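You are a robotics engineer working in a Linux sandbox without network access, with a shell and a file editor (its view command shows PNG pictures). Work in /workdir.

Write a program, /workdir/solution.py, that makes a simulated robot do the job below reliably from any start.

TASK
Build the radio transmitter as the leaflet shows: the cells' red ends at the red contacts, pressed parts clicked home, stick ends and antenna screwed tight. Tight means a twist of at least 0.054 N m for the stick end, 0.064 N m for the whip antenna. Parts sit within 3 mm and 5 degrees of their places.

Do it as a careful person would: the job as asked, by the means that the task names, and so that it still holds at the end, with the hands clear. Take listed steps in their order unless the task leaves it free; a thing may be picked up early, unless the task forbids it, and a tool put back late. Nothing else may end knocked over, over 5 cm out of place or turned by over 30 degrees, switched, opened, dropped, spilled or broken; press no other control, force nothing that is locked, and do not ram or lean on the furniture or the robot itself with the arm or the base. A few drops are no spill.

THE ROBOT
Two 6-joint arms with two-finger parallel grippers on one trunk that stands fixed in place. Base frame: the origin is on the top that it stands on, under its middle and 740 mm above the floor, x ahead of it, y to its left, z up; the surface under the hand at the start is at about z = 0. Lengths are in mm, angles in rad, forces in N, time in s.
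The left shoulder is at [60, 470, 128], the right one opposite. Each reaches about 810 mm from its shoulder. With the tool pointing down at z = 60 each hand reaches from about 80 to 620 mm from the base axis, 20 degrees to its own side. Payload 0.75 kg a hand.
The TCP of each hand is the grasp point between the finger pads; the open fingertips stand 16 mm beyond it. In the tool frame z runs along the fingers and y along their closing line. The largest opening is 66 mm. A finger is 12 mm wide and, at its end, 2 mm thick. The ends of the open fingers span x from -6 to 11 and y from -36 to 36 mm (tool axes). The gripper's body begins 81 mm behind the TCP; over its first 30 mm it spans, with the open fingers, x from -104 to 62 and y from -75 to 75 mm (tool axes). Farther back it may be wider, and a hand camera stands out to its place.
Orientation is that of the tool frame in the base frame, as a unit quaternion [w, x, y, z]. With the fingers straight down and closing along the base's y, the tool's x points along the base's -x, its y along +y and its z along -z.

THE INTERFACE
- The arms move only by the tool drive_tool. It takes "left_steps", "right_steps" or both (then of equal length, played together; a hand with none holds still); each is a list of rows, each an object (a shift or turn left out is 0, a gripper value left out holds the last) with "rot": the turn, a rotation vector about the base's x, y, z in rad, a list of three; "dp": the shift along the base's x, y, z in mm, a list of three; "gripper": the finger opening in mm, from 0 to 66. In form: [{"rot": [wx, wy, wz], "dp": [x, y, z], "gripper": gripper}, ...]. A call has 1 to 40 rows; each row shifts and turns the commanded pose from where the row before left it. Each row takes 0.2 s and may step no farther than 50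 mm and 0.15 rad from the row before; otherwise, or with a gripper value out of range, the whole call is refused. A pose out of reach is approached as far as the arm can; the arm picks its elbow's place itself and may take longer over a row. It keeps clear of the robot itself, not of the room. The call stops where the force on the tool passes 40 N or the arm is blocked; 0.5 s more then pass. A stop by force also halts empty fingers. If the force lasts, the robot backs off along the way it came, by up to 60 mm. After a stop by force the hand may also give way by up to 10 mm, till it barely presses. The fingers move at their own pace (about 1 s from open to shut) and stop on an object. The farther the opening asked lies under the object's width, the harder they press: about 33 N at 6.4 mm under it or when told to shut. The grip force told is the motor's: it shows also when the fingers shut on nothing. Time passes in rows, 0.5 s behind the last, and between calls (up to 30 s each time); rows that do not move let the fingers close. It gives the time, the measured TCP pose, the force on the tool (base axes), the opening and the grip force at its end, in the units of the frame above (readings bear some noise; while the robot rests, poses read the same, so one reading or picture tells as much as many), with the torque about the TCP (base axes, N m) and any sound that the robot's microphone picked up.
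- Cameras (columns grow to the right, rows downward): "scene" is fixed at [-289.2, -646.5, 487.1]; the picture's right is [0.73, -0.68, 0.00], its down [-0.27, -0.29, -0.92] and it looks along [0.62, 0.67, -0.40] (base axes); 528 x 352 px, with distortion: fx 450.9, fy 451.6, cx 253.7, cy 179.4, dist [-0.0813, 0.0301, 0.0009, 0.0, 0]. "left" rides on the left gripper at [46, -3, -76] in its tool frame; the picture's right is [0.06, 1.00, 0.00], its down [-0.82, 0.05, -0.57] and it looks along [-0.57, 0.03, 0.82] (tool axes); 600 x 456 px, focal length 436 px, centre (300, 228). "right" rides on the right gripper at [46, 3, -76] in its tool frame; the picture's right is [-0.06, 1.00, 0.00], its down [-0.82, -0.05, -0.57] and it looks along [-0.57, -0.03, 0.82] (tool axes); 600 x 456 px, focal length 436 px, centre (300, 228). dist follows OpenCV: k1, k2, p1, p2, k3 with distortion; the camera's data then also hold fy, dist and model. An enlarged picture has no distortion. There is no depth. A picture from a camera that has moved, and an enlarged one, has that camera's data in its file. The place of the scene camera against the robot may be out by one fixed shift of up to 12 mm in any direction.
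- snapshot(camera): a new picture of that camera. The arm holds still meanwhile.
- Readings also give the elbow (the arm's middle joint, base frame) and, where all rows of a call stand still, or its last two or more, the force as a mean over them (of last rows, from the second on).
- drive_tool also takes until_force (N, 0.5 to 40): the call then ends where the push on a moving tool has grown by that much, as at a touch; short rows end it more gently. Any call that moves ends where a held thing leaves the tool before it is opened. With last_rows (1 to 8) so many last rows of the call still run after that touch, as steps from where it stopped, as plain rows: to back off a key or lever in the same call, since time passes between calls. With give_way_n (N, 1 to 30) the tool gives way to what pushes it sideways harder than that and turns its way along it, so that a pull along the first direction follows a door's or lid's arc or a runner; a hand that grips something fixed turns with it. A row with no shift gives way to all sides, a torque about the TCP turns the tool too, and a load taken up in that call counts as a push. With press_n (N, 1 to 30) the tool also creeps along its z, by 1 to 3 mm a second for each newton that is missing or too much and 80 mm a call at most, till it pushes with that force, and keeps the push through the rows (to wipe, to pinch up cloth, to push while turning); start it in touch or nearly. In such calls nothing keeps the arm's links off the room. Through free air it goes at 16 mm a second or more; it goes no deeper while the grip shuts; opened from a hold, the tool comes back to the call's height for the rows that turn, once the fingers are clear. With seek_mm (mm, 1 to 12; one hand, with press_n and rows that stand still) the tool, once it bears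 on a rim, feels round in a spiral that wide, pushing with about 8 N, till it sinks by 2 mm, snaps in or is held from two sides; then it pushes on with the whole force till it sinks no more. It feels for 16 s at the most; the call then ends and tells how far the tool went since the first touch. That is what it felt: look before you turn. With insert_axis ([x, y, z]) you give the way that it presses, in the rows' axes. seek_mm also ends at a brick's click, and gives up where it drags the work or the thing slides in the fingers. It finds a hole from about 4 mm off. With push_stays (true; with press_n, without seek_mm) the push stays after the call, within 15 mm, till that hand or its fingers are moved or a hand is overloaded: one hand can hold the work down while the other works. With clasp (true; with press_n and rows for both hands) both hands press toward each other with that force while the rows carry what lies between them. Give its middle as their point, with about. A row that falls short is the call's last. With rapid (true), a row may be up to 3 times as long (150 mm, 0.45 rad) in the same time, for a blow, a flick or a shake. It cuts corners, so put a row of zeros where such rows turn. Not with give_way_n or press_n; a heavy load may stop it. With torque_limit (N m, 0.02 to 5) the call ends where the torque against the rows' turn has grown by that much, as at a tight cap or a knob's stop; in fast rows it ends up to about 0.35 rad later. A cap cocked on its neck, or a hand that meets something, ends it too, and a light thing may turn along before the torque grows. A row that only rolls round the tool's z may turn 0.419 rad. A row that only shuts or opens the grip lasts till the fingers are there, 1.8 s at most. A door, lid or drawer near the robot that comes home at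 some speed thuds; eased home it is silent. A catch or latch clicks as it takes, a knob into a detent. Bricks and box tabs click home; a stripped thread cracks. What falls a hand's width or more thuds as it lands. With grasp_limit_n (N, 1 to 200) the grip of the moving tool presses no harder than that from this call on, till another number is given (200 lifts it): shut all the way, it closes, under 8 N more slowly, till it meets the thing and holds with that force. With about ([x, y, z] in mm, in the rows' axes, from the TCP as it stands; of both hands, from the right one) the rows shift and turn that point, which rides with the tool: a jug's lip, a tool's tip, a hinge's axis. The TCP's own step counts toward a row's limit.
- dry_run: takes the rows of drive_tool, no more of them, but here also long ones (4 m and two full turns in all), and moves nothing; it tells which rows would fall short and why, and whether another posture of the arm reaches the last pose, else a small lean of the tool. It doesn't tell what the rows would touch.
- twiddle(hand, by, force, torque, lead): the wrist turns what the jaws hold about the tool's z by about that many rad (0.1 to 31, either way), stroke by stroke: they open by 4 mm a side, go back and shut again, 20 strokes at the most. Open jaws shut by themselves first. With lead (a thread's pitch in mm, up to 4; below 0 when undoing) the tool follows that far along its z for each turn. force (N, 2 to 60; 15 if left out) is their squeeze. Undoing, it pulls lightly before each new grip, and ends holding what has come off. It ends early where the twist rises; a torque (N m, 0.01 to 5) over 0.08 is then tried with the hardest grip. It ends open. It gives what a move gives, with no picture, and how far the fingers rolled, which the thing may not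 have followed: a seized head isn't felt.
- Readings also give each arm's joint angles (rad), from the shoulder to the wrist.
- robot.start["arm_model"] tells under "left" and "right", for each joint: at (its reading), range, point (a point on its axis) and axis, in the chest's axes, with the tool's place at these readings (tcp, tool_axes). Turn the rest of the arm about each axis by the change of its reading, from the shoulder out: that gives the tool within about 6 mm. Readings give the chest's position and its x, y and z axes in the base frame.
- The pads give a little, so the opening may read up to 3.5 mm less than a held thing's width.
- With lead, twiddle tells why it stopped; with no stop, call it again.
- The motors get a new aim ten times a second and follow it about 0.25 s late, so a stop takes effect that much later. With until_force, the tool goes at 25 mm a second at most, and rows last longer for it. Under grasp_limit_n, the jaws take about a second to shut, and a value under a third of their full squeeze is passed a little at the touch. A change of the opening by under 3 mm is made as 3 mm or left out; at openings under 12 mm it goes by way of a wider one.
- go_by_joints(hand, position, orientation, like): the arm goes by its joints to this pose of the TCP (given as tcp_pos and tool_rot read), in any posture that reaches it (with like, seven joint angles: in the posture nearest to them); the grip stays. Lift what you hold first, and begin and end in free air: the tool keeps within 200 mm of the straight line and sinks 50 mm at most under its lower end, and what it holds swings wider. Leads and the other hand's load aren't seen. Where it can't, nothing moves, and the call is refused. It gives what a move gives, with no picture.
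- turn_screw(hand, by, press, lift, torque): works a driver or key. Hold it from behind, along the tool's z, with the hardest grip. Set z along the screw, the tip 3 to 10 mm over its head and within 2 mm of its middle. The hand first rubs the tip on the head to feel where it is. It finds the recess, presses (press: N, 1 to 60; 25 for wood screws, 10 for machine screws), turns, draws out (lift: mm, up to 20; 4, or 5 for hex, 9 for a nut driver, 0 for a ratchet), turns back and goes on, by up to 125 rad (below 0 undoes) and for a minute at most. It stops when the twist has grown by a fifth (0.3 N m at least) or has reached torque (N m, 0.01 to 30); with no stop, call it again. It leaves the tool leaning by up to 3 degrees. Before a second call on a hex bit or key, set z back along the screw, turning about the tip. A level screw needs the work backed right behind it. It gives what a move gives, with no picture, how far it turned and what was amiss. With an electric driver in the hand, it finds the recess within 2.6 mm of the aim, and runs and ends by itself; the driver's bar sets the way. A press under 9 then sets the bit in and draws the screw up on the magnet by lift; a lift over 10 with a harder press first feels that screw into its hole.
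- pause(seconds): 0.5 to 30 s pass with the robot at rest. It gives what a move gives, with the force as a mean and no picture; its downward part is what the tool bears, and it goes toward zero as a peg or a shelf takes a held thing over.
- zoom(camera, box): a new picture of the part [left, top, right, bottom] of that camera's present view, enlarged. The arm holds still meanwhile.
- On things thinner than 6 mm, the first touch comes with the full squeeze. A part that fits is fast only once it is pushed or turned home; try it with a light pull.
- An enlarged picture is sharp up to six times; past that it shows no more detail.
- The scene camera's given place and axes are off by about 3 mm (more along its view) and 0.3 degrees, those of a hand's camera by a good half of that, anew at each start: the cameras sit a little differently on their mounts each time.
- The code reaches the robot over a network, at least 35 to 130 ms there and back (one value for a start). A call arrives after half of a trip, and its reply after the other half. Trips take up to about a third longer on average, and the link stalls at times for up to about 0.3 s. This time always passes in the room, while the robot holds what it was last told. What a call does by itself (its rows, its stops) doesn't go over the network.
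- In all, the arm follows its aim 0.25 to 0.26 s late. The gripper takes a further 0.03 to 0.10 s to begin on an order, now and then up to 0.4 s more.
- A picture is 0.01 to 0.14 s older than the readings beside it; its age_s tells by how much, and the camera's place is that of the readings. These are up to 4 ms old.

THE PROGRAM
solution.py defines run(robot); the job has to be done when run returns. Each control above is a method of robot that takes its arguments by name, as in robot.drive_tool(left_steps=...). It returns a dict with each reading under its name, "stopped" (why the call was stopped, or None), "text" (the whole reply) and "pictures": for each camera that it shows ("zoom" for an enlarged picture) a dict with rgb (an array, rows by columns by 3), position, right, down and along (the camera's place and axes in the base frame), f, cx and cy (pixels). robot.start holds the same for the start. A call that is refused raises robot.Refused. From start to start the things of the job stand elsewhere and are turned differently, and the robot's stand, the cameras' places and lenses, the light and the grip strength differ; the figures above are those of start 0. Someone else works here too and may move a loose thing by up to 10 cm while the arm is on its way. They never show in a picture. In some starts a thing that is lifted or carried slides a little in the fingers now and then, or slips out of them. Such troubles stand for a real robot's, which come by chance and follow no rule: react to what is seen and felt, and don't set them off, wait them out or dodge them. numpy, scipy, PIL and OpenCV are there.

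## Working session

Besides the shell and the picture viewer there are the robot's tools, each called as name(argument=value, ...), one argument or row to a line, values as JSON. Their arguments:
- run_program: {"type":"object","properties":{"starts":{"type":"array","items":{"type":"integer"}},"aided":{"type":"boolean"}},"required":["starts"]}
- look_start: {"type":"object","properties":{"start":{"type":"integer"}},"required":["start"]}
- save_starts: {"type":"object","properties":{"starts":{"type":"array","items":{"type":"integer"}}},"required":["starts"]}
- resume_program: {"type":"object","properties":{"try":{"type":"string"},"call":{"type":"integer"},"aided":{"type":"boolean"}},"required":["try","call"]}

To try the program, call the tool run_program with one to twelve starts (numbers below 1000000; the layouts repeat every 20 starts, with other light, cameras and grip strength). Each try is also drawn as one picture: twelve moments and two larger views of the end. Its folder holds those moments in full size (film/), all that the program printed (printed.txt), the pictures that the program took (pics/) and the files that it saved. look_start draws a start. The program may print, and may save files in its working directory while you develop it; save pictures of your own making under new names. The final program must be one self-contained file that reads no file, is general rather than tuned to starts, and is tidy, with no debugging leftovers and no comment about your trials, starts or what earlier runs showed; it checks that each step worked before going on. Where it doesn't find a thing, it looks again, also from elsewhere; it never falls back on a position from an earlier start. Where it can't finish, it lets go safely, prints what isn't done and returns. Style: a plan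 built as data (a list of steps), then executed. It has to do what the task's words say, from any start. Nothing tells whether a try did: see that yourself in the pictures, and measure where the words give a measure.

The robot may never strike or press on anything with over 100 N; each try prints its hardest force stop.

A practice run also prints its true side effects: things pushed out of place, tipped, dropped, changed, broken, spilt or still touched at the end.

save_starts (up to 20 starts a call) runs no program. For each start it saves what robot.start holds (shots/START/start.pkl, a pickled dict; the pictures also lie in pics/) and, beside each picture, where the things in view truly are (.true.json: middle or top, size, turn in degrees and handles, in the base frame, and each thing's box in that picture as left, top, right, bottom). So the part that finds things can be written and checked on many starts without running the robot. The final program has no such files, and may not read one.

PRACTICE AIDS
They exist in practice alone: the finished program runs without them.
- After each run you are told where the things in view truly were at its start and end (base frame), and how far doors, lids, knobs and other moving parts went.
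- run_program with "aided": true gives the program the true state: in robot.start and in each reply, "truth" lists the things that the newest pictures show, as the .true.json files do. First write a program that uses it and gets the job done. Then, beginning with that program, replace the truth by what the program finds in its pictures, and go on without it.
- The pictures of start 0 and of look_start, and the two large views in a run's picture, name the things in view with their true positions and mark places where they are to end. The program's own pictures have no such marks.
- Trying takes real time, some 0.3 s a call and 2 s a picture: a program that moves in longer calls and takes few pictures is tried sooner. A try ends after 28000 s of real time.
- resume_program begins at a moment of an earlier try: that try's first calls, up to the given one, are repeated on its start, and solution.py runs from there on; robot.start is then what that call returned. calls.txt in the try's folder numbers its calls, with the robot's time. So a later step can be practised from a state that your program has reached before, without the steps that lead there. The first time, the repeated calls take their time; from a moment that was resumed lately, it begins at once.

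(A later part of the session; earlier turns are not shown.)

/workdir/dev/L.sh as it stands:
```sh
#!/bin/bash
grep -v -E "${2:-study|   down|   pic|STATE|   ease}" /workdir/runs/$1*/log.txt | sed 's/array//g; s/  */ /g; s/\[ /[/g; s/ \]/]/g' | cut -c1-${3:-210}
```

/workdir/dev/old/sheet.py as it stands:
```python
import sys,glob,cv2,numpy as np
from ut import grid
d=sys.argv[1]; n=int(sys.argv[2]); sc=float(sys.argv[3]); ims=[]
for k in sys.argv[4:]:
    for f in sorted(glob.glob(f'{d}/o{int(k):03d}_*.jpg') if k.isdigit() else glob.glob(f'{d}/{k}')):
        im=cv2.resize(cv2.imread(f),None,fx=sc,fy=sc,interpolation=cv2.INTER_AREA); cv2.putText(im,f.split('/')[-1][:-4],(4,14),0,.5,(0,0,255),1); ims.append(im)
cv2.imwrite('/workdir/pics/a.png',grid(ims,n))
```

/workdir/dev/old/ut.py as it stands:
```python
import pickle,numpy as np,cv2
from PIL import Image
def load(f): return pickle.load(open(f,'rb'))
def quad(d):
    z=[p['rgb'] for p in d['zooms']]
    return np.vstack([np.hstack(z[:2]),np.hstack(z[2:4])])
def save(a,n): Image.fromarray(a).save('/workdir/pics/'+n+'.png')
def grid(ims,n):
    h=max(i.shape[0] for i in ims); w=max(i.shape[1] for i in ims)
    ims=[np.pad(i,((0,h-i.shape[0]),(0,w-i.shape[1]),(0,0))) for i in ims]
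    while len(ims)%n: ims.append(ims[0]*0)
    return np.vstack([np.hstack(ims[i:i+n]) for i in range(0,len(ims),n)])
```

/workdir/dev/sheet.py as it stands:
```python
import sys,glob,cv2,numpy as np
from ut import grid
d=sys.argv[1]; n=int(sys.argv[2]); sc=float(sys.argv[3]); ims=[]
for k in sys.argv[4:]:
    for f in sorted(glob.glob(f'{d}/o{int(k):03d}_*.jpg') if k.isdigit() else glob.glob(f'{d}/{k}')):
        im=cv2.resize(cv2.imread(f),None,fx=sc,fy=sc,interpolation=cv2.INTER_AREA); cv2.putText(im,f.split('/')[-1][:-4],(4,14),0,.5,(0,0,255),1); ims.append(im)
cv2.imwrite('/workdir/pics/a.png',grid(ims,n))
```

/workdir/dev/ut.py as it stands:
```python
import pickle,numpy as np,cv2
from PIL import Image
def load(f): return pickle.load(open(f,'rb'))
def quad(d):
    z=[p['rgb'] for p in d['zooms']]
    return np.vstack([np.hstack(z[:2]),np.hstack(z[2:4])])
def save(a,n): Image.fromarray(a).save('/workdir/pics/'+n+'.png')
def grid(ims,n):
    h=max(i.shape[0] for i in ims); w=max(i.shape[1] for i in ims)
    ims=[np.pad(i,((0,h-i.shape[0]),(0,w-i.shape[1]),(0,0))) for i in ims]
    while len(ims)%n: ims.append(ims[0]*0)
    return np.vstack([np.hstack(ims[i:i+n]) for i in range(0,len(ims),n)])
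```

```bash
cd /workdir; dev/L.sh 031 'study|   ease|STATE|  down' 150 | awk '/===== first cell/,/===== second/' | grep -v "press" | paste -s -d'\n' | sed 'N;s/\n pic/ pic/' | cut -c1-150 | head -50; dev/L.sh 031 'study|   ease|STATE' 150 | awk '/===== radio/,/TROUBLE/' | head -70
```

```text
===== first cell real 128 cpu 6 sim 136.2
case? right 0.41 0.85 346 [256.86 -20.51 -0.58] 179.65
candidates [(0.89, 9, ([202., -352.])), (0.88, 9, ([185., -276.]))]
inspect cell 9 [201.8 -352.4 3.] [0.76 0.82 0.06 0.04 0.76 0.82] 115 [199.49 -352.82 5.49] [-1.7 6.06 31.38]
 pic 2
choose -0.15 17.7 [-6. 0. 20.] [-1. 0. 0.] [1. 0. 0.] pick alone 0.31
spot 0.72 [348. -432. 0.]
hover [4.8 7.] 0.77 97 [1.17 -0.1 1.07 -0. 0. 0.1] [200.67 -352.92 6.56] [-1.71 6.06 31.47]
 pic 3
gripped 16.7 17.7 [-0.9 0.3 3.7]
set down [0.3 0.8 -3.69 -0.28 0.16 -0.42] [-0.4 -0.4 4.7] None
inspect cell 9 [348.18 -431.1 0.] [0.86 0.81 0.12 0.15 0.38 0.34] 84 [344.22 -431.11 0.75] [0.03 0.02 -90.72]
 pic 4
choose -0.39 17.7 [3. -0. 20.] [1. 0. 0.] [1. 0. 0.] pick alone 0.25
spot 0.79 [348. -432. 0.]
hover [7. 7.] 0.95 157 [0.31 -0.55 -3.46 0.68 -0.01 -0.] [344.54 -431.66 -2.71] [0.56 0.56 -90.72]
 pic 5
gripped 16.7 17.7 [1.8 0. 3.8]
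 SAID right stopped in row 5 (right hand): the held thing left the tool; the commanded pose is now the measured one
TROUBLE first cell the cell slipped out of the fingers
case? right 0.48 0.81 349 [256.7 -20.65 -0.54] 179.7
case ease 20.54 [256.7 -20.65 -0.54] 179.7
candidates [(0.88, 9, ([185., -276.]))]
inspect cell 9 [185.15 -276.5 3.] [0.76 0.71 0.15 0.13 0.8 0.75] 78 [185.86 -275.77 2.96] [0.01 0.01 -79.08]
 pic 6
choose -0.29 17.7 [3. -0. 20.] [1. 0. 0.] [1. 0. 0.] pick alone -0.34
hover [1.32 1.2] 0.71 108 [1.45 0.12 1.53 0.01 0. 0.13] [187.31 -275.65 4.49] [0.01 0.02 -78.95] pic 7
TROUBLE first cell the fingers met something beside the cell
case? right 0.44 0.82 345 [256.84 -20.47 -0.47] 179.66
case ease 20.66 [256.84 -20.47 -0.47] 179.66
candidates [(0.88, 9, ([185., -276.]))]
inspect cell 9 [185.15 -276.5 3.] [0.76 0.69 0.16 0.13 0.77 0.69] 75 [185.31 -275.95 2.7] [0.01 0.01 -79.07] pic 8
choose -0.3 17.7 [3. -0. 20.] [1. 0. 0.] [1. 0. 0.] pick alone -0.34
hover [1.2 1.2] 0.8 118 [1.24 0.35 1.85 0. 0. 0.09] [186.56 -275.6 4.56] [0.01 0.02 -78.98]
 pic 9
gripped 16.7 17.7 [-1.3 -0.7 14.1]
in hand 0.62 115 [0.03 -0.62 -0.2 -0.43 -0.57 0.07] [-2.7 -0.58 21.11] 16.7 pic 10
sight [0.93] 335 [0.09 -0.4 0.22 -0.02 0.01 0.04] pic 11
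in hand 0.71 135 [-0.54 -0.07 0.66 -0.18 -0.65 0.78] [-3.24 -0.65 21.77] 16.7 pic 12
sight [0.87] 320 [-0.21 -0.02 -0.2 -0.04 0.06 0.1] pic 13
 SAID right heard: snap
sight [0.87] 367 [-0.25 -0.97 0.38 -0.04 -0. -0.1]
 pic 14
set 0.61 120 [-0.04 0.23 0.18 -0.23 -0.05 -0.06]
 pic 15
===== second cell real 272 cpu 15 sim 272.6
===== radio module real 359 cpu 22 sim 348.5
case? left 0.5 0.84 345 [276.5 -18.98 -0.11] 179.25
candidates [(0.71, 0.0, ([216., 193.])), (0.51, 0.0, ([193., 289.]))]
inspect radio module 0.0 [215.82 192.73 3.] [0.5 0.47 0. -0. 0.5 0.47] 20 [215.83 192.98 2.99] [-0. 0. 50.]
 pic 26
inspect radio module 0.0 [193.32 288.73 3.] [0.49 0.45 0.34 0.45 -0. -0.] 40 [189.3 308.23 3.04] [0. 0. 5.82]
 pic 27
candidates [(0.7, 0.0, ([215., 194.])), (0.5, 0.0, ([192., 288.])), (0.5, 0.0, ([191., 309.]))]
inspect radio module 0.0 [214.83 193.74 3.] [0.85 0.78 0.18 0.15 0.85 0.79] 85 [215.85 192.59 3.31] [-0.02 0.04 50.19]
 pic 28
choose 0.39 34.1 [3. 0. 25.5] [-1. 0. 0.] [-1. 0. 0.] pick alone 0.36
hover [7. 7.] 1.0 210 [0.64 0.32 0.69 -0.05 0.09 0.05] [216.49 192.91 4.01] [-0.03 0.14 50.24]
 pic 29
 down 15 [-0.03 -1.53 -0.03 0.24 -0.12 -0.23] [0.2 -0.7 2.9]
 down 5 [-0.07 -0.23 0.4 0.19 -0.07 -0.3] [0.3 -1. 4.2]
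 down 0 [0.22 -0.77 -0.32 0.1 -0.11 -0.3] [0.2 0.3 3.4]
gripped 32.9 34.1 [0.1 -0.3 5.9]
in hand 0.66 189 [1.13 -0.72 -1.05 -0.11 1.02 0.33] [3.75 -0.72 24.12] 32.9
 pic 30
sight [0.81] 404 [-0.29 0.07 -0.27 -0.12 0.02 0.02]
 pic 31
 down 25 [-1.95 0.35 -3.69 0.55 0.59 -0.67] [1.8 -5.8 1.5]
 down 17 [-1.46 -0.49 4.11 0.26 0.46 -0.66] [-1.3 1.2 1.8]
 down 11 [-1.17 -1.3 1.43 0.08 0.38 -0.68] [0.2 -0.4 2.9]
in hand 0.83 235 [-0.6 -0.01 -4.84 1.66 -19.5 0.27] [3.15 -0.73 19.28] 32.9
 pic 32
sight [0.9] 426 [-0.04 0.07 0.19 0. 0.02 0.01]
 pic 33
 down 8.5 [-3.44 -0.54 1.76 -1.83 -19.02 -1.1] [-4. 4.6 8.8]
 down 7.6 [-3.44 -0.61 2.67 -1.84 -19.03 -1.1] [-6.5 9.3 10.6]
 down 6.8 [-3.54 -0.87 3.41 -1.89 -18.94 -1.05] [-7. 8.9 13.2]
 down 6.2 [-3.52 -1.36 3.64 -1.97 -18.97 -1.05] [-8.2 9.7 18.8]
 down 5.7 [-3.36 -1.75 4. -2.19 -18.82 -1.31] [-11.2 16.2 28.]
 down 4.5 [-1.78 -3.63 4.84 -3.05 -19.19 -1.38] [-7.9 7.4 28.6]
 down 2.5 [-1.66 -3.56 6.34 -3.67 -19.46 -1.57] [-8.9 6.6 34.3]
 press 1.01 8.85 [283.5 -38.51] [-9.6 8.5 33.7] 32.9
 press 2.39 8.42 [283.78 -38.5] [-12.2 12.6 32.2] 32.9
 press 3.69 8.03 [283.57 -38.42] [-8.9 6.4 37.3] 32.9
pressed 8.03 []
in hand 0.83 230 [0.29 0.03 -0.34 -2.42 0.47 -0.98] [3.44 -0.7 18.95] 32.9
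 pic 34
sight [0.36 0.73] 347 [5.43 -1.17 -0.08 -0.09 0.04 0.19]
 pic 35
 down 25 [-0.58 2.03 -14.56 1.59 0.4 -0.25] [11. -17.4 1.1]
 down 17 [1.06 -0.05 3.5 1.06 0.05 -0.34] [-2.8 3.4 -3.4]
 down 11 [0.74 0.23 2.49 1.08 0.08 -0.18] [6.4 -12.1 0.3]
in hand 0.83 227 [-0.03 0.11 0.09 -0.36 -0.02 -0.13] [3.41 -0.59 19.04] 32.9
 pic 36
sight [0.75] 438 [-0.2 0.15 -0.22 -0.03 0.04 0.01]
 pic 37
 down 8.5 [1.15 -0.51 2.42 1.29 -0.09 -0.02] [6.4 -10.5 0.]
 down 7.6 [0.44 -0.27 -1.09 1.16 0.01 -0.13] [9.9 -14.5 2.4]
 down 6.8 [0.34 -0.23 -0.33 1.06 -0.03 -0.17] [9.2 -15.7 2.]
 down 4.5 [0.37 -0.28 1.93 1.01 -0.06 -0.13] [9.8 -14.1 3.9]
 down 2.5 [0.22 -0. 3.8 0.75 -0.19 -0.14] [9.2 -13.1 5.9]
 press 0.95 6.27 [290.68 -35.05] [5.7 -8.1 3.9] 32.9
 press 2.52 6.24 [290.69 -35.05] [7.1 -10. 8.3] 32.9
 press 4.19 6.35 [290.7 -34.88] [-7.3 11.4 1.7] 32.9
 press 5.74 6.25 [290.71 -34.8] [0.6 -1.1 7.] 32.9
 press 7.28 6.19 [290.7 -34.85] [-2.9 5.1 9.2] 32.9
 press 8.87 6.19 [290.7 -34.85] [0. 0.6 10.4] 32.9
pressed 6.19 []
TROUBLE radio module the radio module doesn't enter its seat
```

```bash
cd /workdir/dev; python3 sheet.py ../runs/031_start1 4 0.6 2 5 6 7 26 28 30 32 33 34 36 37; cd ..; dev/L.sh 031 'study|   ease|STATE|  press' 150 | awk '/TROUBLE radio module the radio module doesn/,/=== end/' | grep -A1 -E "inspect|hover|hand|TROU|grip|sight" | grep -v "^--" | cut -c1-160 | head -50
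```

```text
TROUBLE radio module the radio module doesn't enter its seat
case? right 0.43 0.82 332 [262.22 -21.62 -0.57] 179.65
in hand 0.83 226 [-0.14 -0.02 -0.17 0.12 -0.1 0.11] [3.27 -0.61 18.87] 32.9
 pic 38
sight [0.25 0.32 0.32] 164 [1.89 2.25 0.05 -0.09 -0.02 -0.14]
 pic 39
TROUBLE radio module the case is not where it was
case? right 0.46 0.81 336 [262.18 -21.64 -0.5] 179.66
 SAID left stopped in row 4 (left hand): the force on the tool changed by as much as was asked; the commanded pose now lies on the row's line, as far 
set down [-0.79 0.1 6.31 -0.3 0.03 -0.01] [-1. 1.6 0.5] stopped in row 4 (left hand): the force on the tool changed by as much as was asked; the comma
case ease 17.62 [262.22 -21.62 -0.57] 179.65
inspect radio module 0.0 [192.33 288.24 3.] [0.5 0.45 -0. -0. 0.32 0.29] 40 [189.52 308.43 3.07] [-0. 0. 5.83]
 pic 40
inspect radio module 0.0 [190.83 309.24 3.] [0.71 0.64 0.31 0.45 0.71 0.64] 62 [188.75 308.84 -0.61] [-0. -0.02 5.78]
 pic 41
hover [7. 7.] 0.14 31 [-0.07 0.75 0.2 -0.02 0.01 -0.05] [188.68 309.59 -0.41] [-0.03 -0.01 5.73]
 pic 42
TROUBLE radio module the radio module has moved
case? left 0.5 0.82 327 [281.71 -19.18 0.06] 179.42
hover [7. 7.] 0.8 350 [-0.02 -0.14 -0.54 -0.04 0.13 -0.04] [281.69 -19.33 -0.48] [0.2 0.07 179.38]
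 pic 43
gripped 2.5 3 [0.2 -0.9 6.6]
 down 14 [1.74 0.41 -0.46 -0.04 -0.03 0.3] [0.5 -0.6 -1.5]
 SAID left stopped in row 10 (left hand): the force on the tool changed by as much as was asked; the commanded pose now lies on the row's line, as far
set down [0.13 -0.97 -0.79 -0.14 0.06 0.04] [-0.1 0.7 0.2] stopped in row 10 (left hand): the force on the tool changed by as much as was asked; the c
case? left 0.47 0.81 327 [244.32 -21.49 0.23] -170.53
hover [7. 7.] 0.82 310 [-1.06 -1.26 -0.79 -0.13 0.01 0.05] [223.74 -24.75 -1.13] [-0.03 -0.19 -169.99]
 pic 44
gripped 2.5 3 [-0.6 0.3 4.8]
 down 14 [-2.09 0.71 -0.13 0.07 -0.31 0.2] [0.4 -0.4 -1.1]
 SAID right stopped in row 9 (right hand): the force on the tool changed by as much as was asked; the commanded pose now lies on the row's line, as fa
set down [1.6 -0.7 0.23 0.43 -0.42 0.32] [1.4 1.2 -0.1] stopped in row 9 (right hand): the force on the tool changed by as much as was asked; the comm
case? right 0.48 0.84 338 [248.29 -21.06 -0.32] -170.39
inspect radio module 0.0 [192.36 288.2 3.] [0.52 0.47 0.62 0.56 0.62 0.56] 66 [192.18 286.7 3.17] [-0. 0.18 5.76]
 pic 45
hover [7. 7.] 0.58 133 [-0.28 -0.32 5.17 -0.02 0.04 0.07] [191.9 286.37 8.34] [-0.02 0.22 5.83]
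 pic 46
gripped 0.0 34.1 [0.2 0.5 1.7]
TROUBLE radio module the fingers missed the radio module
===== end real 632 cpu 38 sim 610.7
```

View /workdir/pics/a.png

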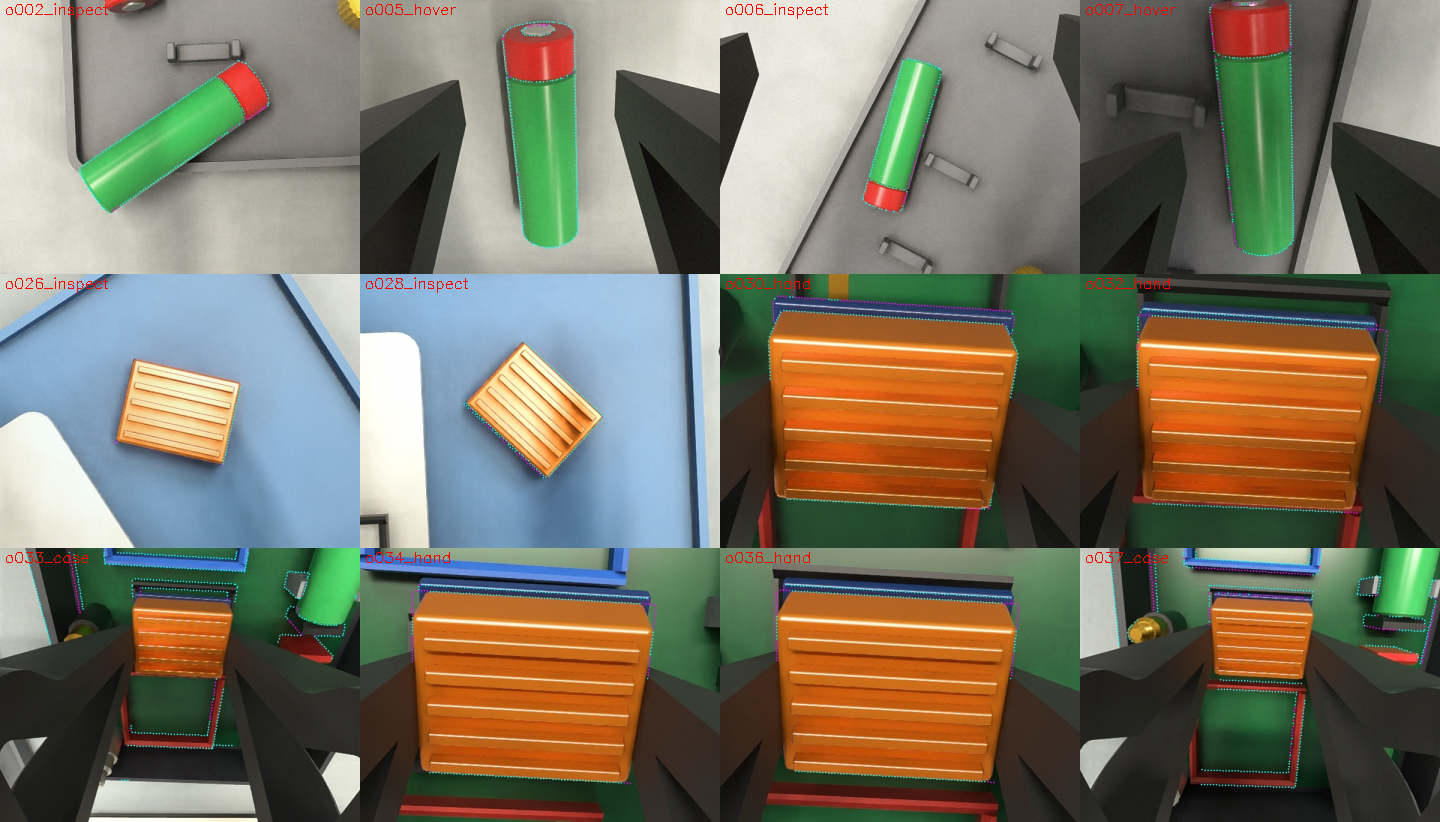

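```bash
cd /workdir; dev/L.sh 030 'study|   ease|STATE|  press |SAID|  down' 150 | awk '/===== first stick/,/===== second stick/' | tr '\n' '~' | sed 's/~ pic/ pic/g' | tr '~' '\n' | cut -c1-150 | head -75
```

```text
===== first stick end real 725 cpu 25 sim 615.1
candidates [(0.99, 0.0, ([330., -181.])), (0.81, 0.0, ([402., -338.])), (1.04, 6, ([344., -226.])), (0.81, 6, ([497., 14.]))]
inspect stick end 6 [344.49 -226.29 3.] [0.88 0.83 0.53 0.47 0.88 0.83 0.46 0.4 0.23 0.18] 100 [345.31 -222.45 3.] [0. 0. 63.14] pic 74 pic 75 pic 76
ends [0.019, 0.158] [345.03 -222.51 5.49] 63.14
lean grasp -0.13 -0.14
spot 0.68 [348. -414. 0.]
hover [7. 7.] 0.86 100 [1.6 -0.59 0. 0. 0. -0.12] [346.63 -223.11 5.49] [-0. -0. -117.] pic 77
gripped 19.1 20 [-0.3 -0.9 3.3]
set down [0.71 -0.83 -0.9 -0.15 0.22 -0.13] [0.3 0.5 1.9] stopped in row 9 (right hand): the force on the tool changed by as much as was asked; the co
inspect stick end 6 [348.65 -414.87 0.] [0.95 0.9 0.93 0.87 0.94 0.88 0.4 0.38 0.04 0.03] 100 [350.56 -415.31 3.] [0. 0. 67.6] pic 78 pic 79 pic 80
ends [0.383, 0.01] [350.06 -415.36 0.] 67.6
lean grasp -1.97 0.18
spot 0.74 [330. -414. 0.]
hover [7. 7.] 0.82 100 [0.41 -0.06 0. 0. 0. 0.13] [350.46 -415.42 0.] [0. 0. 67.73] pic 81
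gripped 19.2 20 [1.2 -0.2 5.]
set down [0.81 -1.34 -0.22 -0.18 -0.18 -0.26] [-1.8 0.1 3.7] stopped in row 9 (right hand): the force on the tool changed by as much as was asked; the
inspect stick end 6 [330.83 -415.37 0.] [0.92 0.86 0.02 -0.04 0.91 0.86 0.44 0.38 0.07 0.03] 100 [330.39 -415.62 3.] [0. 0. 157.46] pic 82 pic 83 pic 
ends [0.016, 0.304] [330.59 -415.66 0.11] 157.46
lean grasp 16.0 0.19
spot 0.74 [332.26 -408.54 9.88]
hover [7. 7.] 0.74 100 [0.64 -0.28 0. 0. 0. -0.64] [331.24 -415.94 0.11] [0. 0. -23.2] pic 85
gripped 10.5 12 [-0.6 -1.9 1.7]
set down [0.43 -1.17 0.65 0.24 0.31 0.07] [0.4 -1.4 2.] stopped in row 7 (right hand): the force on the tool changed by as much as was asked; the comm
inspect stick end 0.0 [330.36 -415.11 0.] [0.67 0.64 0.06 0.03 0.68 0.66 0. -0.05 0.01 -0.05] 87 [328.13 -417.03 0.31] [-0. -0. -113.97] pic 86
TROUBLE first stick end the stick end is not where it was put
case? right 0.63 0.94 199 [252.98 -14.58 0.82] 89.77
case ease 11.7 [252.98 -14.58 0.82] 89.77
candidates [(0.99, 0.0, ([330., -181.])), (0.81, 0.0, ([402., -338.])), (0.81, 6, ([497., 14.])), (0.73, 6, ([403., -156.]))]
inspect stick end 0.0 [329.52 -180.54 3.] [0.95 0.9 0.05 0.03 0.96 0.91 0.02 -0.04 0.02 -0.03] 132 [330.49 -179.7 4.5] [0.05 -0.01 -1.56] pic 87
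choose 0.39 12 [3. 0. 23.] [-1. 0. 0.] [-0.38 -0.92 0.] pick alone 0.35
hover [7. 7.] 0.72 164 [-0.19 -0.17 0.46 0.07 -0.1 -0.43] [330.3 -179.87 4.96] [0.12 -0.11 -1.99] pic 88
gripped 11.2 12 [2. 0.9 5.5]
in hand 0.66 80 [-0.94 -0.6 0.18 1.16 -0.18 -0.] [2.42 -0.57 22.97] 11.2 pic 89
sight [0.79] 250 [-0.02 0.24 -0.51 -0. 0.06 -0.16] pic 90
in hand 0.69 86 [-0.02 -0.06 0.27 -0.08 0.49 -0.09] [2.41 -0.63 23.24] 11.2 pic 91
sight [0.63 0.63 0.62] 169 [0. 0.3 -0.04 -0.02 0.03 0.03] pic 92
pressed 0.21 []
sight [0.81] 227 [-0.42 0.69 -0.33 0.03 -0. -0.06] pic 93
regrip 10.8 [-0.44 -0.35 -1.14 1.26 -0.6 0.12]
 twist 1.8 0.1 [230.34 -60.88 62.52] [-1.1 -2.7 4.] 10.8
 twist 3.6 -0.03 [237.11 -62.25 61.39] [1.5 3.8 9.3] 10.8
 twist 5.4 0.04 [233.2 -67.14 60.84] [-0.4 -1.5 7.6] 10.8
sight [0.85] 243 [0.05 -0.1 -0.14 0.02 0.02 0.03] pic 94
regrip 10.8 [-0.44 -0.02 -0.75 1.59 -0.93 0.19]
 twist 7.2 0.01 [230.13 -60.92 62.] [0. -0.6 7.2] 10.8
 twist 9.0 -0.02 [235.85 -62.71 61.35] [0.3 -2. 9.4] 10.8
 twist 10.8 0.01 [233. -66.8 60.2] [1.9 5.1 11.2] 10.8
sight [0.86] 241 [-0.1 0.14 0.03 -0.01 0.01 -0.14] pic 95
regrip 10.8 [0.41 -0.32 -0.42 0.53 -0.28 -0.34]
 twist 12.6 0.05 [230.49 -60.63 62.37] [-0.8 0.4 6.6] 10.8
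 twist 13.65 0.02 [234.44 -60.62 62.2] [0.5 2.5 7.1] 10.8
 twist 14.7 0.05 [236.12 -63.28 61.51] [1.5 1.3 7.6] 10.8
 twist 15.75 0.02 [234.39 -66.08 61.02] [1.7 4.2 11.2] 10.8
 twist 16.23 0.06 [232.92 -66.19 60.88] [1.6 2.1 9.5] 10.8
sight [0.85] 235 [-0.14 0.05 0.09 -0. -0.01 -0.04] pic 96
regrip 10.7 [0.5 0.41 -1.21 1.44 -0.98 -0.31]
 twist 17.28 0.03 [229.35 -63.13 61.88] [0.6 -1.9 8.] 10.8
 twist 18.33 0.13 [230.98 -61.35 62.04] [0.1 1.4 7.2] 10.8
 twist 19.38 0.12 [233.28 -62.65 60.1] [1.8 2.4 9.1] 10.8
 twist 20.43 0.11 [230.64 -63.21 58.28] [1.8 3.5 4.1] 11.1
tight 20.43 0.01 0.11
sight [0.58 0.61 0.61] 160 [0.37 -1.64 0.07 -0.03 0.02 0.19] pic 97
set 0.65 81 [-0.45 0.3 -0.12 -0.14 -0.1 0.03] pic 98
===== second stick end real 1092 cpu 33 sim 919.6
```

```bash
cd /workdir; ls; ls dev; wc -l dev/*.py solution.py; cat dev/b.sh; cat dev/ed.py; cat dev/L.sh; ls runs | tail -5
```

```text
dev
pics
runs
shots
solution.py
start0
tab.py
L.sh
arm.py
b.sh
ba0.py
base.py
bench.py
cams0.pkl
case_par.pkl
case_par2.pkl
dbg.py
devtools.py
dq_006_start0_left.pkl
dq_006_start0_right.pkl
dq_006_start1_left.pkl
dq_006_start1_right.pkl
dq_006_start8_left.pkl
dq_006_start8_right.pkl
e1.py
e10.py
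e2.py
e3.py
e4.py
e5.py
e6.py
e7.py
e8.py
e9.py
ed.py
find.py
fit.py
geom.py
job.py
k1.pkl
k1.py
k2.py
k3.py
k4.py
k5.py
k6.py
k7.py
kin.py
kin0.py
m_case.py
m_case2.py
m_finger.py
m_finger2.py
m_parts.py
mk.sh
old
parts.py
plot.py
resume.py
shapes.py
sheet.py
t2.py
t3.py
t4.py
t5.py
t_case.py
t_parts.py
t_stick.py
t_stick2.py
t_stick3.py
t_stick4.py
t_stick5.py
ut.py
work.py
   269 dev/arm.py
    54 dev/ba0.py
    39 dev/base.py
   109 dev/bench.py
    55 dev/dbg.py
    36 dev/devtools.py
    33 dev/e1.py
    15 dev/e10.py
    80 dev/e2.py
    15 dev/e3.py
    17 dev/e4.py
    33 dev/e5.py
    15 dev/e6.py
    28 dev/e7.py
    15 dev/e8.py
    35 dev/e9.py
     4 dev/ed.py
   165 dev/find.py
   177 dev/fit.py
   173 dev/geom.py
   217 dev/job.py
    21 dev/k1.py
    35 dev/k2.py
    29 dev/k3.py
    34 dev/k4.py
    11 dev/k5.py
    22 dev/k6.py
     8 dev/k7.py
    52 dev/kin.py
    19 dev/kin0.py
    37 dev/m_case.py
    11 dev/m_case2.py
    19 dev/m_finger.py
    14 dev/m_finger2.py
    56 dev/m_parts.py
   108 dev/parts.py
     7 dev/plot.py
     1 dev/resume.py
    69 dev/shapes.py
     7 dev/sheet.py
     6 dev/t2.py
    24 dev/t3.py
     5 dev/t4.py
    11 dev/t5.py
    19 dev/t_case.py
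    13 dev/t_parts.py
    19 dev/t_stick.py
    17 dev/t_stick2.py
    18 dev/t_stick3.py
    16 dev/t_stick4.py
    18 dev/t_stick5.py
    12 dev/ut.py
   329 dev/work.py
  1694 solution.py
  4345 total
#!/bin/bash
# b.sh [state.pkl]
cd /workdir/dev; echo "RESUME = '$1'  # dev" > resume.py; ./mk.sh geom.py kin.py fit.py shapes.py arm.py find.py parts.py bench.py devtools.py work.py resume.py job.py; cd ..; python3 -c "import solution"
def sub(f,a,b,n=1):
    s=open(f).read(); assert a in s,(f,a); open(f,'w').write(s.replace(a,b) if n==0 else s.replace(a,b,n))
def cut(f,a,b,new):
    s=open(f).read(); i=s.index(a); j=s.index(b,i) if b else len(s); open(f,'w').write(s[:i]+new+s[j:])
#!/bin/bash
grep -v -E "${2:-study|   down|   pic|STATE|   ease}" /workdir/runs/$1*/log.txt | sed 's/array//g; s/  */ /g; s/\[ /[/g; s/ \]/]/g' | cut -c1-${3:-210}
027_start36
028_start0
029_start0
030_start0
031_start1
```

```bash
cd /workdir/dev; cat geom.py kin.py fit.py
```

```text
import math
from itertools import pairwise, product

import cv2
import numpy as np
from scipy.optimize import least_squares
from scipy.spatial import ConvexHull
from scipy.spatial.transform import Rotation

import pickle, time, traceback  # dev
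np.set_printoptions(precision=2, suppress=True, linewidth=200)  # dev
LOG, VIEWS, DEG = [], [], np.array([1, 1, 1, 57.3, 57.3, 57.3])  # dev
def note(*a):  # dev
    if not LOG: return  # dev
    print(*[round(x, 2) if isinstance(x, float) else x for x in a], file=LOG[0], flush=True)  # dev
# ---------------------------------------------------------------- poses

X, Y, Z = np.eye(3)


def rot(vector):
    return Rotation.from_rotvec(np.asarray(vector, float)).as_matrix()


def rotvec(matrix):
    return Rotation.from_matrix(matrix).as_rotvec()


def pose(position=(0, 0, 0), turn=None):
    out = np.eye(4)
    out[:3, 3] = position
    if turn is not None:
        out[:3, :3] = turn
    return out


def flat(x, y, z=0.0, yaw=0.0):
    return pose((x, y, z), rot(Z * yaw))


def raised(t, height):
    return pose(Z * height) @ t


def inv(t):
    return pose(-t[:3, :3].T @ t[:3, 3], t[:3, :3].T)


def apply(t, points):
    return np.asarray(points, float) @ t[:3, :3].T + t[:3, 3]


def nudge(t, step):
    """The pose t shifted by step[:3] and turned by step[3:] about its own origin."""
    return pose(t[:3, 3] + step[:3], rot(step[3:]) @ t[:3, :3])


def offset(a, b):
    """The step that nudges a to b."""
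    return np.r_[b[:3, 3] - a[:3, 3], rotvec(b[:3, :3] @ a[:3, :3].T)]


def norm(v):
    return float(np.linalg.norm(v))


def unit(v):
    return np.asarray(v, float) / max(norm(v), 1e-9)


def wrap(angle, period=2 * math.pi):
    return (angle + period / 2) % period - period / 2


def heading(v):
    return math.atan2(v[1], v[0])


def swing(a, b):
    """The smallest rotation that takes direction a to direction b."""
    axis = np.cross(unit(a), unit(b))
    return rot(unit(axis) * math.atan2(norm(axis), float(unit(a) @ unit(b))))


# ---------------------------------------------------------------- shapes


class Solid:
    """A convex piece of one paint, less its holes. Its outline is what pictures are matched against."""

    def __init__(self, points, paint, holes=()):
        self.points, self.paint, self.holes = np.asarray(points, float), paint, list(holes)
        hull = ConvexHull(self.points)
        normals = hull.equations[:, :3]
        self.planes = np.unique(hull.equations.round(5), axis=0)
        face, corner = np.nonzero(hull.neighbors > np.arange(len(normals))[:, None])
        other = hull.neighbors[face, corner]
        bent = np.einsum("ij,ij->i", normals[face], normals[other]) < 0.99995
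        face, corner, other = face[bent], corner[bent], other[bent]
        self.a = self.points[hull.simplices[face, (corner + 1) % 3]]
        self.b = self.points[hull.simplices[face, (corner + 2) % 3]]
        self.sides = normals[face], normals[other]
        self.centre = (self.points.min(0) + self.points.max(0)) / 2
        self.radius = np.linalg.norm(self.points - self.centre, axis=1).max()

    def moved(self, t):
        return Solid(apply(t, self.points), self.paint, [hole.moved(t) for hole in self.holes])

    def span(self, eye, rays):
        """How far each unit ray from the eye runs till it enters the piece, and till it leaves it."""
        enter, leave = np.full((2, len(rays)), np.inf)
        to = self.centre - eye
        near = np.nonzero(to @ to - (rays @ to) ** 2 < self.radius ** 2)[0]
        if len(near):
            slope = rays[near] @ self.planes[:, :3].T
            t = -(self.planes[:, :3] @ eye + self.planes[:, 3]) / np.where(slope == 0, 1e-12, slope)
            first, last = np.where(slope < 0, t, -np.inf).max(1), np.where(slope < 0, np.inf, t).min(1)
            for hole in self.holes:
                start, end = hole.span(eye, rays[near])
                first = np.where(start < first + 0.01, np.maximum(first, end), first)
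            enter[near], leave[near] = np.where((first < last - 0.01) & (first > 0), first, np.inf), last
        return enter, leave

    def edges(self, eye):
        """The edges that may bound the piece as seen from the eye, a point beside each, and which side that is on."""
        facing = [np.einsum("ij,ij->i", side, eye - self.a) > 0 for side in self.sides]
        yield self.a[facing[0] != facing[1]], self.b[facing[0] != facing[1]], self.centre, 1
        for hole in self.holes:
            mouth = np.einsum("ij,ij->i", *hole.sides) < 0.5
            yield hole.a[mouth], hole.b[mouth], hole.centre, -1

    def distance(self, points):
        """Roughly how far points lie outside the piece."""
        return (points @ self.planes[:, :3].T + self.planes[:, 3]).max(-1)


def slab(x, y, z, paint, corner=0.0, holes=()):
    """A box over the ranges x, y and z, its upright edges rounded by corner."""
    ring = [(cx + corner * math.cos(a), cy + corner * math.sin(a))
            for k, (cx, cy) in enumerate([(x[1] - corner, y[1] - corner), (x[0] + corner, y[1] - corner),
                                          (x[0] + corner, y[0] + corner), (x[1] - corner, y[0] + corner)])
            for a in (k + np.linspace(0, 1, 5 if corner else 1)) * math.pi / 2]
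    return Solid([(px, py, pz) for px, py in ring for pz in z], paint, holes)


def lathe(profile, paint, at=(0, 0), sides=32, holes=()):
    """An upright round piece; the profile lists (radius, height)."""
    angles = np.arange(sides) * 2 * math.pi / sides
    return Solid([(at[0] + r * math.cos(a), at[1] + r * math.sin(a), z) for r, z in profile for a in angles],
                 paint, holes)


def bar(profile, span, paint, place=None):
    """A profile of (x, z) drawn out along y, then placed."""
    points = [(x, y, z) for x, z in profile for y in span]
    return Solid(points if place is None else apply(place, points), paint)


def fence(centre, inner, wall, z, lead, paint):
    """Four walls round a pocket of half sizes inner, their top inner edges bevelled by lead."""
    walls = []
    for k in range(4):
        near, half = inner[k % 2], inner[1 - k % 2] + wall
        profile = [(near, z[0]), (near + wall, z[0]), (near + wall, z[1]), (near + lead[0], z[1]),
                   (near, z[1] - lead[1])]
        walls.append(bar(profile, (-half, half), paint, flat(*centre, 0, k * math.pi / 2)))
    return walls


def cloud(solids):
    """Points along the edges of a shape, about 1.5 mm apart."""
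    points = np.vstack([np.linspace(a, b, int(norm(b - a) / 1.5) + 2) for s in solids for a, b in zip(s.a, s.b)])
    return points[np.unique((points / 1.2).round(), axis=0, return_index=True)[1]]
from geom import *

# ---------------------------------------------------------------- the arms' geometry

SHOULDER = {"left": np.array([60.0, 470.0, 128.0]), "right": np.array([60.0, -470.0, 128.0])}
UPPER_ARM, FOREARM, HAND = np.array([60.0, 0.0, 300.0]), 300.0, 199.7
LIMITS = np.array([[-1.335, -1.7, 0.42, -3.0, 0.12, -3.05], [1.335, 1.17, 3.05, 3.0, 2.15, 3.05]])
TOOL = rot(Y * math.pi / 2)


def chain(side, q):
    """The tool's pose, and each joint's axis and a point on it."""
    turn, point = np.eye(3), SHOULDER[side]
    axes, points = [], []
    for axis, angle, link in zip((Z, Y, Y, X, Y, X), q - (0, 0, math.pi / 2, 0, 0, 0),
                                 (0 * X, UPPER_ARM, FOREARM * X, 0 * X, 0 * X, HAND * X)):
        axes.append(turn @ axis)
        points.append(point)
        i, j = (1, 2) if axis is X else (2, 0) if axis is Y else (0, 1)
        step = np.eye(3)
        step[i, i] = step[j, j] = math.cos(angle)
        step[j, i], step[i, j] = math.sin(angle), -math.sin(angle)
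        turn = turn @ step
        point = point + turn @ link
    return pose(point, turn @ TOOL), np.array(axes), np.array(points)


def forward(side, q):
    return chain(side, q)[0]


def jacobian(side, q):
    tool, axes, points = chain(side, q)
    return np.c_[np.cross(axes, tool[:3, 3] - points), axes].T


def backward(side, tool):
    """Joint angles for a tool pose; beyond the reach the arm comes out straight."""
    wrist = tool[:3, 3] - HAND * tool[:3, 2] - SHOULDER[side]
    waist, span, upper = heading(wrist), norm(wrist), norm(UPPER_ARM)
    crank = math.atan2(UPPER_ARM[0], UPPER_ARM[2])
    bend = math.acos(np.clip((span ** 2 - upper ** 2 - FOREARM ** 2) / (2 * upper * FOREARM), -1, 1))
    lift = math.atan2(norm(wrist[:2]), wrist[2]) - crank \
        - math.atan2(FOREARM * math.sin(bend), upper + FOREARM * math.cos(bend))
    m = (rot(Z * waist) @ rot(Y * (lift + bend + crank - math.pi / 2))).T @ tool[:3, :3] @ TOOL.T
    return np.array([waist, lift, bend + crank, math.atan2(m[1, 0], -m[2, 0]),
                     math.acos(np.clip(m[0, 0], -1, 1)), math.atan2(m[0, 1], m[0, 2])])


def grip_turn(azimuth, lean=0.0):
    """A tool pointing down, its camera toward azimuth; lean swings the fingertips to the camera's side."""
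    return rot(Z * (azimuth - math.pi)) @ rot(Y * lean) @ np.diag([-1.0, 1.0, -1.0])
from geom import *

# ---------------------------------------------------------------- matching shapes to pictures

HUES = {"red": (1, -.6, -.4), "blue": (-.7, -.3, 1), "green": (-.6, 1, -.4), "yellow": (.55, .45, -1),
        "orange": (1, -.1, -.9)}


def blur(image, sigma):
    return cv2.GaussianBlur(np.float32(image), (0, 0), sigma)


def tone(paint, rgb):
    """How much colours look like a paint; only differences of it mean anything."""
    light = rgb.mean(-1) + 12
    if paint in HUES:
        return np.clip(rgb @ np.array(HUES[paint], np.float32) / light, -0.2, 1.0)
    return {"black": -0.6, "white": 0.6}.get(paint, 0.0) * np.log(light)


class Picture:
    def __init__(self, data):
        self.raw = data["rgb"].astype(np.float32)
        self.rgb = blur(self.raw, 0.8)
        self.f, self.middle = data["f"], np.array([data["cx"], data["cy"]])
        self.size = np.array(self.rgb.shape[1::-1])

    def project(self, points):
        """Pixels of points given in the camera's frame."""
        return self.f * points[..., :2] / np.maximum(points[..., 2:], 1.0) + self.middle

    def rays(self, pixels):
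        pixels = np.asarray(pixels, float)
        rays = np.concatenate([(pixels - self.middle) / self.f, np.ones(pixels.shape[:-1] + (1,))], -1)
        return rays / np.linalg.norm(rays, axis=-1, keepdims=True)

    def colours(self, pixels, layer=None):
        return cv2.remap(self.rgb if layer is None else layer, np.float32(pixels - 0.5), None, cv2.INTER_LINEAR,
                         borderMode=cv2.BORDER_REPLICATE)

    def creases(self):
        """1 where the picture has a sharp edge, else 0; soft shadows don't count."""
        light, scale = np.log(self.raw + 25), 0.55 + self.f / 1500
        ripple = blur(np.abs(blur(light, scale) - blur(light, 2 * scale)).max(-1), scale)
        return np.float32(ripple > 0.008 + 2.2 * np.median(ripple))


def first_hits(solids, at, rays):
    """Index and distance of the piece that each camera ray meets first (-1: none)."""
    eye = inv(at)[:3, 3]
    depths = np.array([s.span(eye, rays @ at[:3, :3])[0] for s in solids])
    return np.where(np.isfinite(depths.min(0)), depths.argmin(0), -1), depths.min(0)


def outline(solids, at, picture, blinds=(), spacing=7.0):
    """Visible outline points of a shape posed at `at` in the camera's frame.

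    Gives the points, their outward directions in the picture, and the paints inside and outside.
    blinds lists (solids, pose) of other things that may stand in the way.
    """
    eye = inv(at)[:3, 3]
    points, normals, owners = [], [], []
    for k, (a, b, beside, side) in ((k, e) for k, s in enumerate(solids) if s.paint != "blind" for e in s.edges(eye)):
        pa, pb = picture.project(apply(at, a)), picture.project(apply(at, b))
        length = np.minimum(np.linalg.norm(pb - pa, axis=1), 4000) + 1e-6
        ends = np.cumsum(length)
        along = np.arange(spacing / 2, length.sum(), spacing)
        e = np.searchsorted(ends, along)
        share = ((along - ends[e]) / length[e] + 1)[:, None]
        normal = (pb - pa)[e][:, ::-1] * (1, -1)
        normal /= np.linalg.norm(normal, axis=1, keepdims=True) + 1e-9
        outward = side * np.einsum("ij,ij->i", normal, pa[e] - picture.project(apply(at, beside)))
        points.append(a[e] + (b - a)[e] * share)
        normals.append(normal * np.sign(outward)[:, None])
        owners.append(np.full(len(e), k))
    points, normals, owners = map(np.concatenate, (points, normals, owners))
    seen = apply(at, points)
    pixels = picture.project(seen)
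    keep = (seen[:, 2] > 20) & np.all((pixels > 6) & (pixels < picture.size - 6), axis=1)
    points, normals, owners, pixels, seen = (v[keep] for v in (points, normals, owners, pixels, seen))
    far = np.linalg.norm(seen, axis=1)
    rays = picture.rays(pixels[None] + np.array([-0.3, 0.3, -2.0, 2.0])[:, None, None] * normals).reshape(-1, 3)
    hits = first_hits(solids, at, rays)[0].reshape(4, -1)
    paints = np.array([s.paint for s in solids] + ["none"])[hits]
    keep = (hits[0] == owners) & (paints[0] == paints[2]) & (paints[1] == paints[3])
    keep &= (paints[0] != paints[1]) & (paints[1] != "blind")
    for others, where in blinds:
        keep &= np.all(first_hits(others, where, rays[2 * len(far):])[1].reshape(2, -1) > far - 1, axis=0)
    return points[keep], normals[keep], paints[0][keep], paints[1][keep]


def match(picture, pixels, normals, inside, outside, reach):
    """The edge that suits each outline point best within reach: its distance in pixels and its strength."""
    step = max(1.0, reach / 24)
    count = int(reach / step) + 4
    along = np.arange(-count, count + 1) * step
    grid = pixels[:, None] + along[None, :, None] * normals[:, None]
    beside = normals[:, None, ::-1] * (1.2, -1.2)
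    colours = (picture.colours(grid) + picture.colours(grid + beside) + picture.colours(grid - beside)) / 3
    change = np.linalg.norm(colours[:, 2:] - colours[:, :-2], axis=2)
    before, here, after = change[:, :-2], change[:, 1:-1], change[:, 2:]
    strength = np.zeros_like(here)
    for paints in set(zip(inside, outside)):
        rows = (inside == paints[0]) & (outside == paints[1])
        near, far = (paint.split()[0] for paint in paints)
        tones = tone(near, colours[rows]) - tone(far, colours[rows])
        light = tone("white", colours[rows])
        either_way = 2 if near in (far, "steel") else 0.5 if far == "steel" else 0
        strength[rows] = tones[:, :-4] - tones[:, 4:] + either_way * np.abs(light[:, :-4] - light[:, 4:])
    strength = np.where((here >= before) & (here > after) & (here > 3), np.clip(strength, 0, 0.8), 0)
    best = (np.sqrt(strength) * np.exp(-(along[2:-2] / reach) ** 2)).argmax(1)
    pick = np.arange(len(best)), best
    bend = np.minimum(before[pick] + after[pick] - 2 * here[pick], -1e-6)
    fine = np.clip(0.5 * (before[pick] - after[pick]) / bend, -0.5, 0.5)
    return along[2:-2][best] + fine * step, strength[pick]


def spread(shift, turn):
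    """Weights that hold a pose to within shift (mm) and turn (degrees), each one number or three."""
    return np.diag(1 / np.r_[np.ones(3) * shift, np.radians(np.ones(3) * turn)] ** 2)


def loosen(weights, shift, turn):
    return np.linalg.inv(np.linalg.inv(weights) + np.linalg.inv(spread(shift, turn)))


def in_axes(weights, t):
    """The same weights, told in the axes that the pose t is given in."""
    axes = np.kron(np.eye(2), t[:3, :3])
    return axes @ weights @ axes.T


class Fit:
    """A shape's pose in the camera's frame, with how much of its outline the pictures bear out."""

    def __init__(self, at, share, count, weights):
        self.at, self.share, self.count, self.weights = at, share, count, weights


def fit_shape(solids, guess, pictures, doubt=4.0, prior=None, blinds=(), spacing=7.0):
    """Moves a shape from the guess till its outline lies on the pictures' edges.

    doubt: how far off the guess may be, in mm. prior: (pose, weights) in the camera's frame.
    """
    at = guess
    anchor, hold = prior or (guess, spread(15, 10))
    share, count, weights = 0.0, 0, hold
    for stage in range(12):
        distance = max(norm(apply(at, solids[0].centre)), 40)
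        reaches = [max(2.5, doubt * 0.55 ** stage * p.f / distance) for p in pictures]
        rows = []
        for picture, reach in zip(pictures, reaches):
            points, normals, inside, outside = outline(solids, at, picture, blinds, spacing * (1 if reach < 6 else 1.5))
            if len(points):
                pixels = picture.project(apply(at, points))
                shift, strength = match(picture, pixels, normals, inside, outside, reach)
                edge = (pixels + shift[:, None] * normals - picture.middle) / picture.f
                rows.append(np.c_[points, normals, edge, np.minimum(strength / 0.3, 1) * (strength > 0.04),
                                  np.tile([picture.f, reach], (len(points), 1))])
        if not rows or sum(map(len, rows)) < 8:
            return Fit(at, 0.0, 0, hold)
        rows = np.vstack(rows)
        points, normals, edge, trust, f, reach = rows[:, :3], rows[:, 3:5], rows[:, 5:7], *rows[:, 7:].T
        for scale in (1.0, 0.6, 0.4, 0.3):
            seen = apply(at, points)
            plane = seen[:, :2] / seen[:, 2:]
            miss = f * np.einsum("ij,ij->i", normals, edge - plane)
            slope = np.c_[normals, -np.einsum("ij,ij->i", normals, plane)] * (f / seen[:, 2])[:, None]
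            jacobian = np.c_[slope, np.cross(seen - at[:3, 3], slope)]
            weight = trust / (1 + (miss / (reach * scale)) ** 2) ** 2 / (0.8 * reach) ** 2
            weights = jacobian.T @ (jacobian * weight[:, None]) + hold
            at = nudge(at, np.linalg.solve(weights, jacobian.T @ (weight * miss) + hold @ offset(at, anchor)))
        good = (trust > 0.15) & (np.abs(miss) < 1.0 + f / 1500)
        share, count = float(good.mean()), int(good.sum())
        if max(reaches) <= 2.5:
            break
    return Fit(at, share, count, weights)
```

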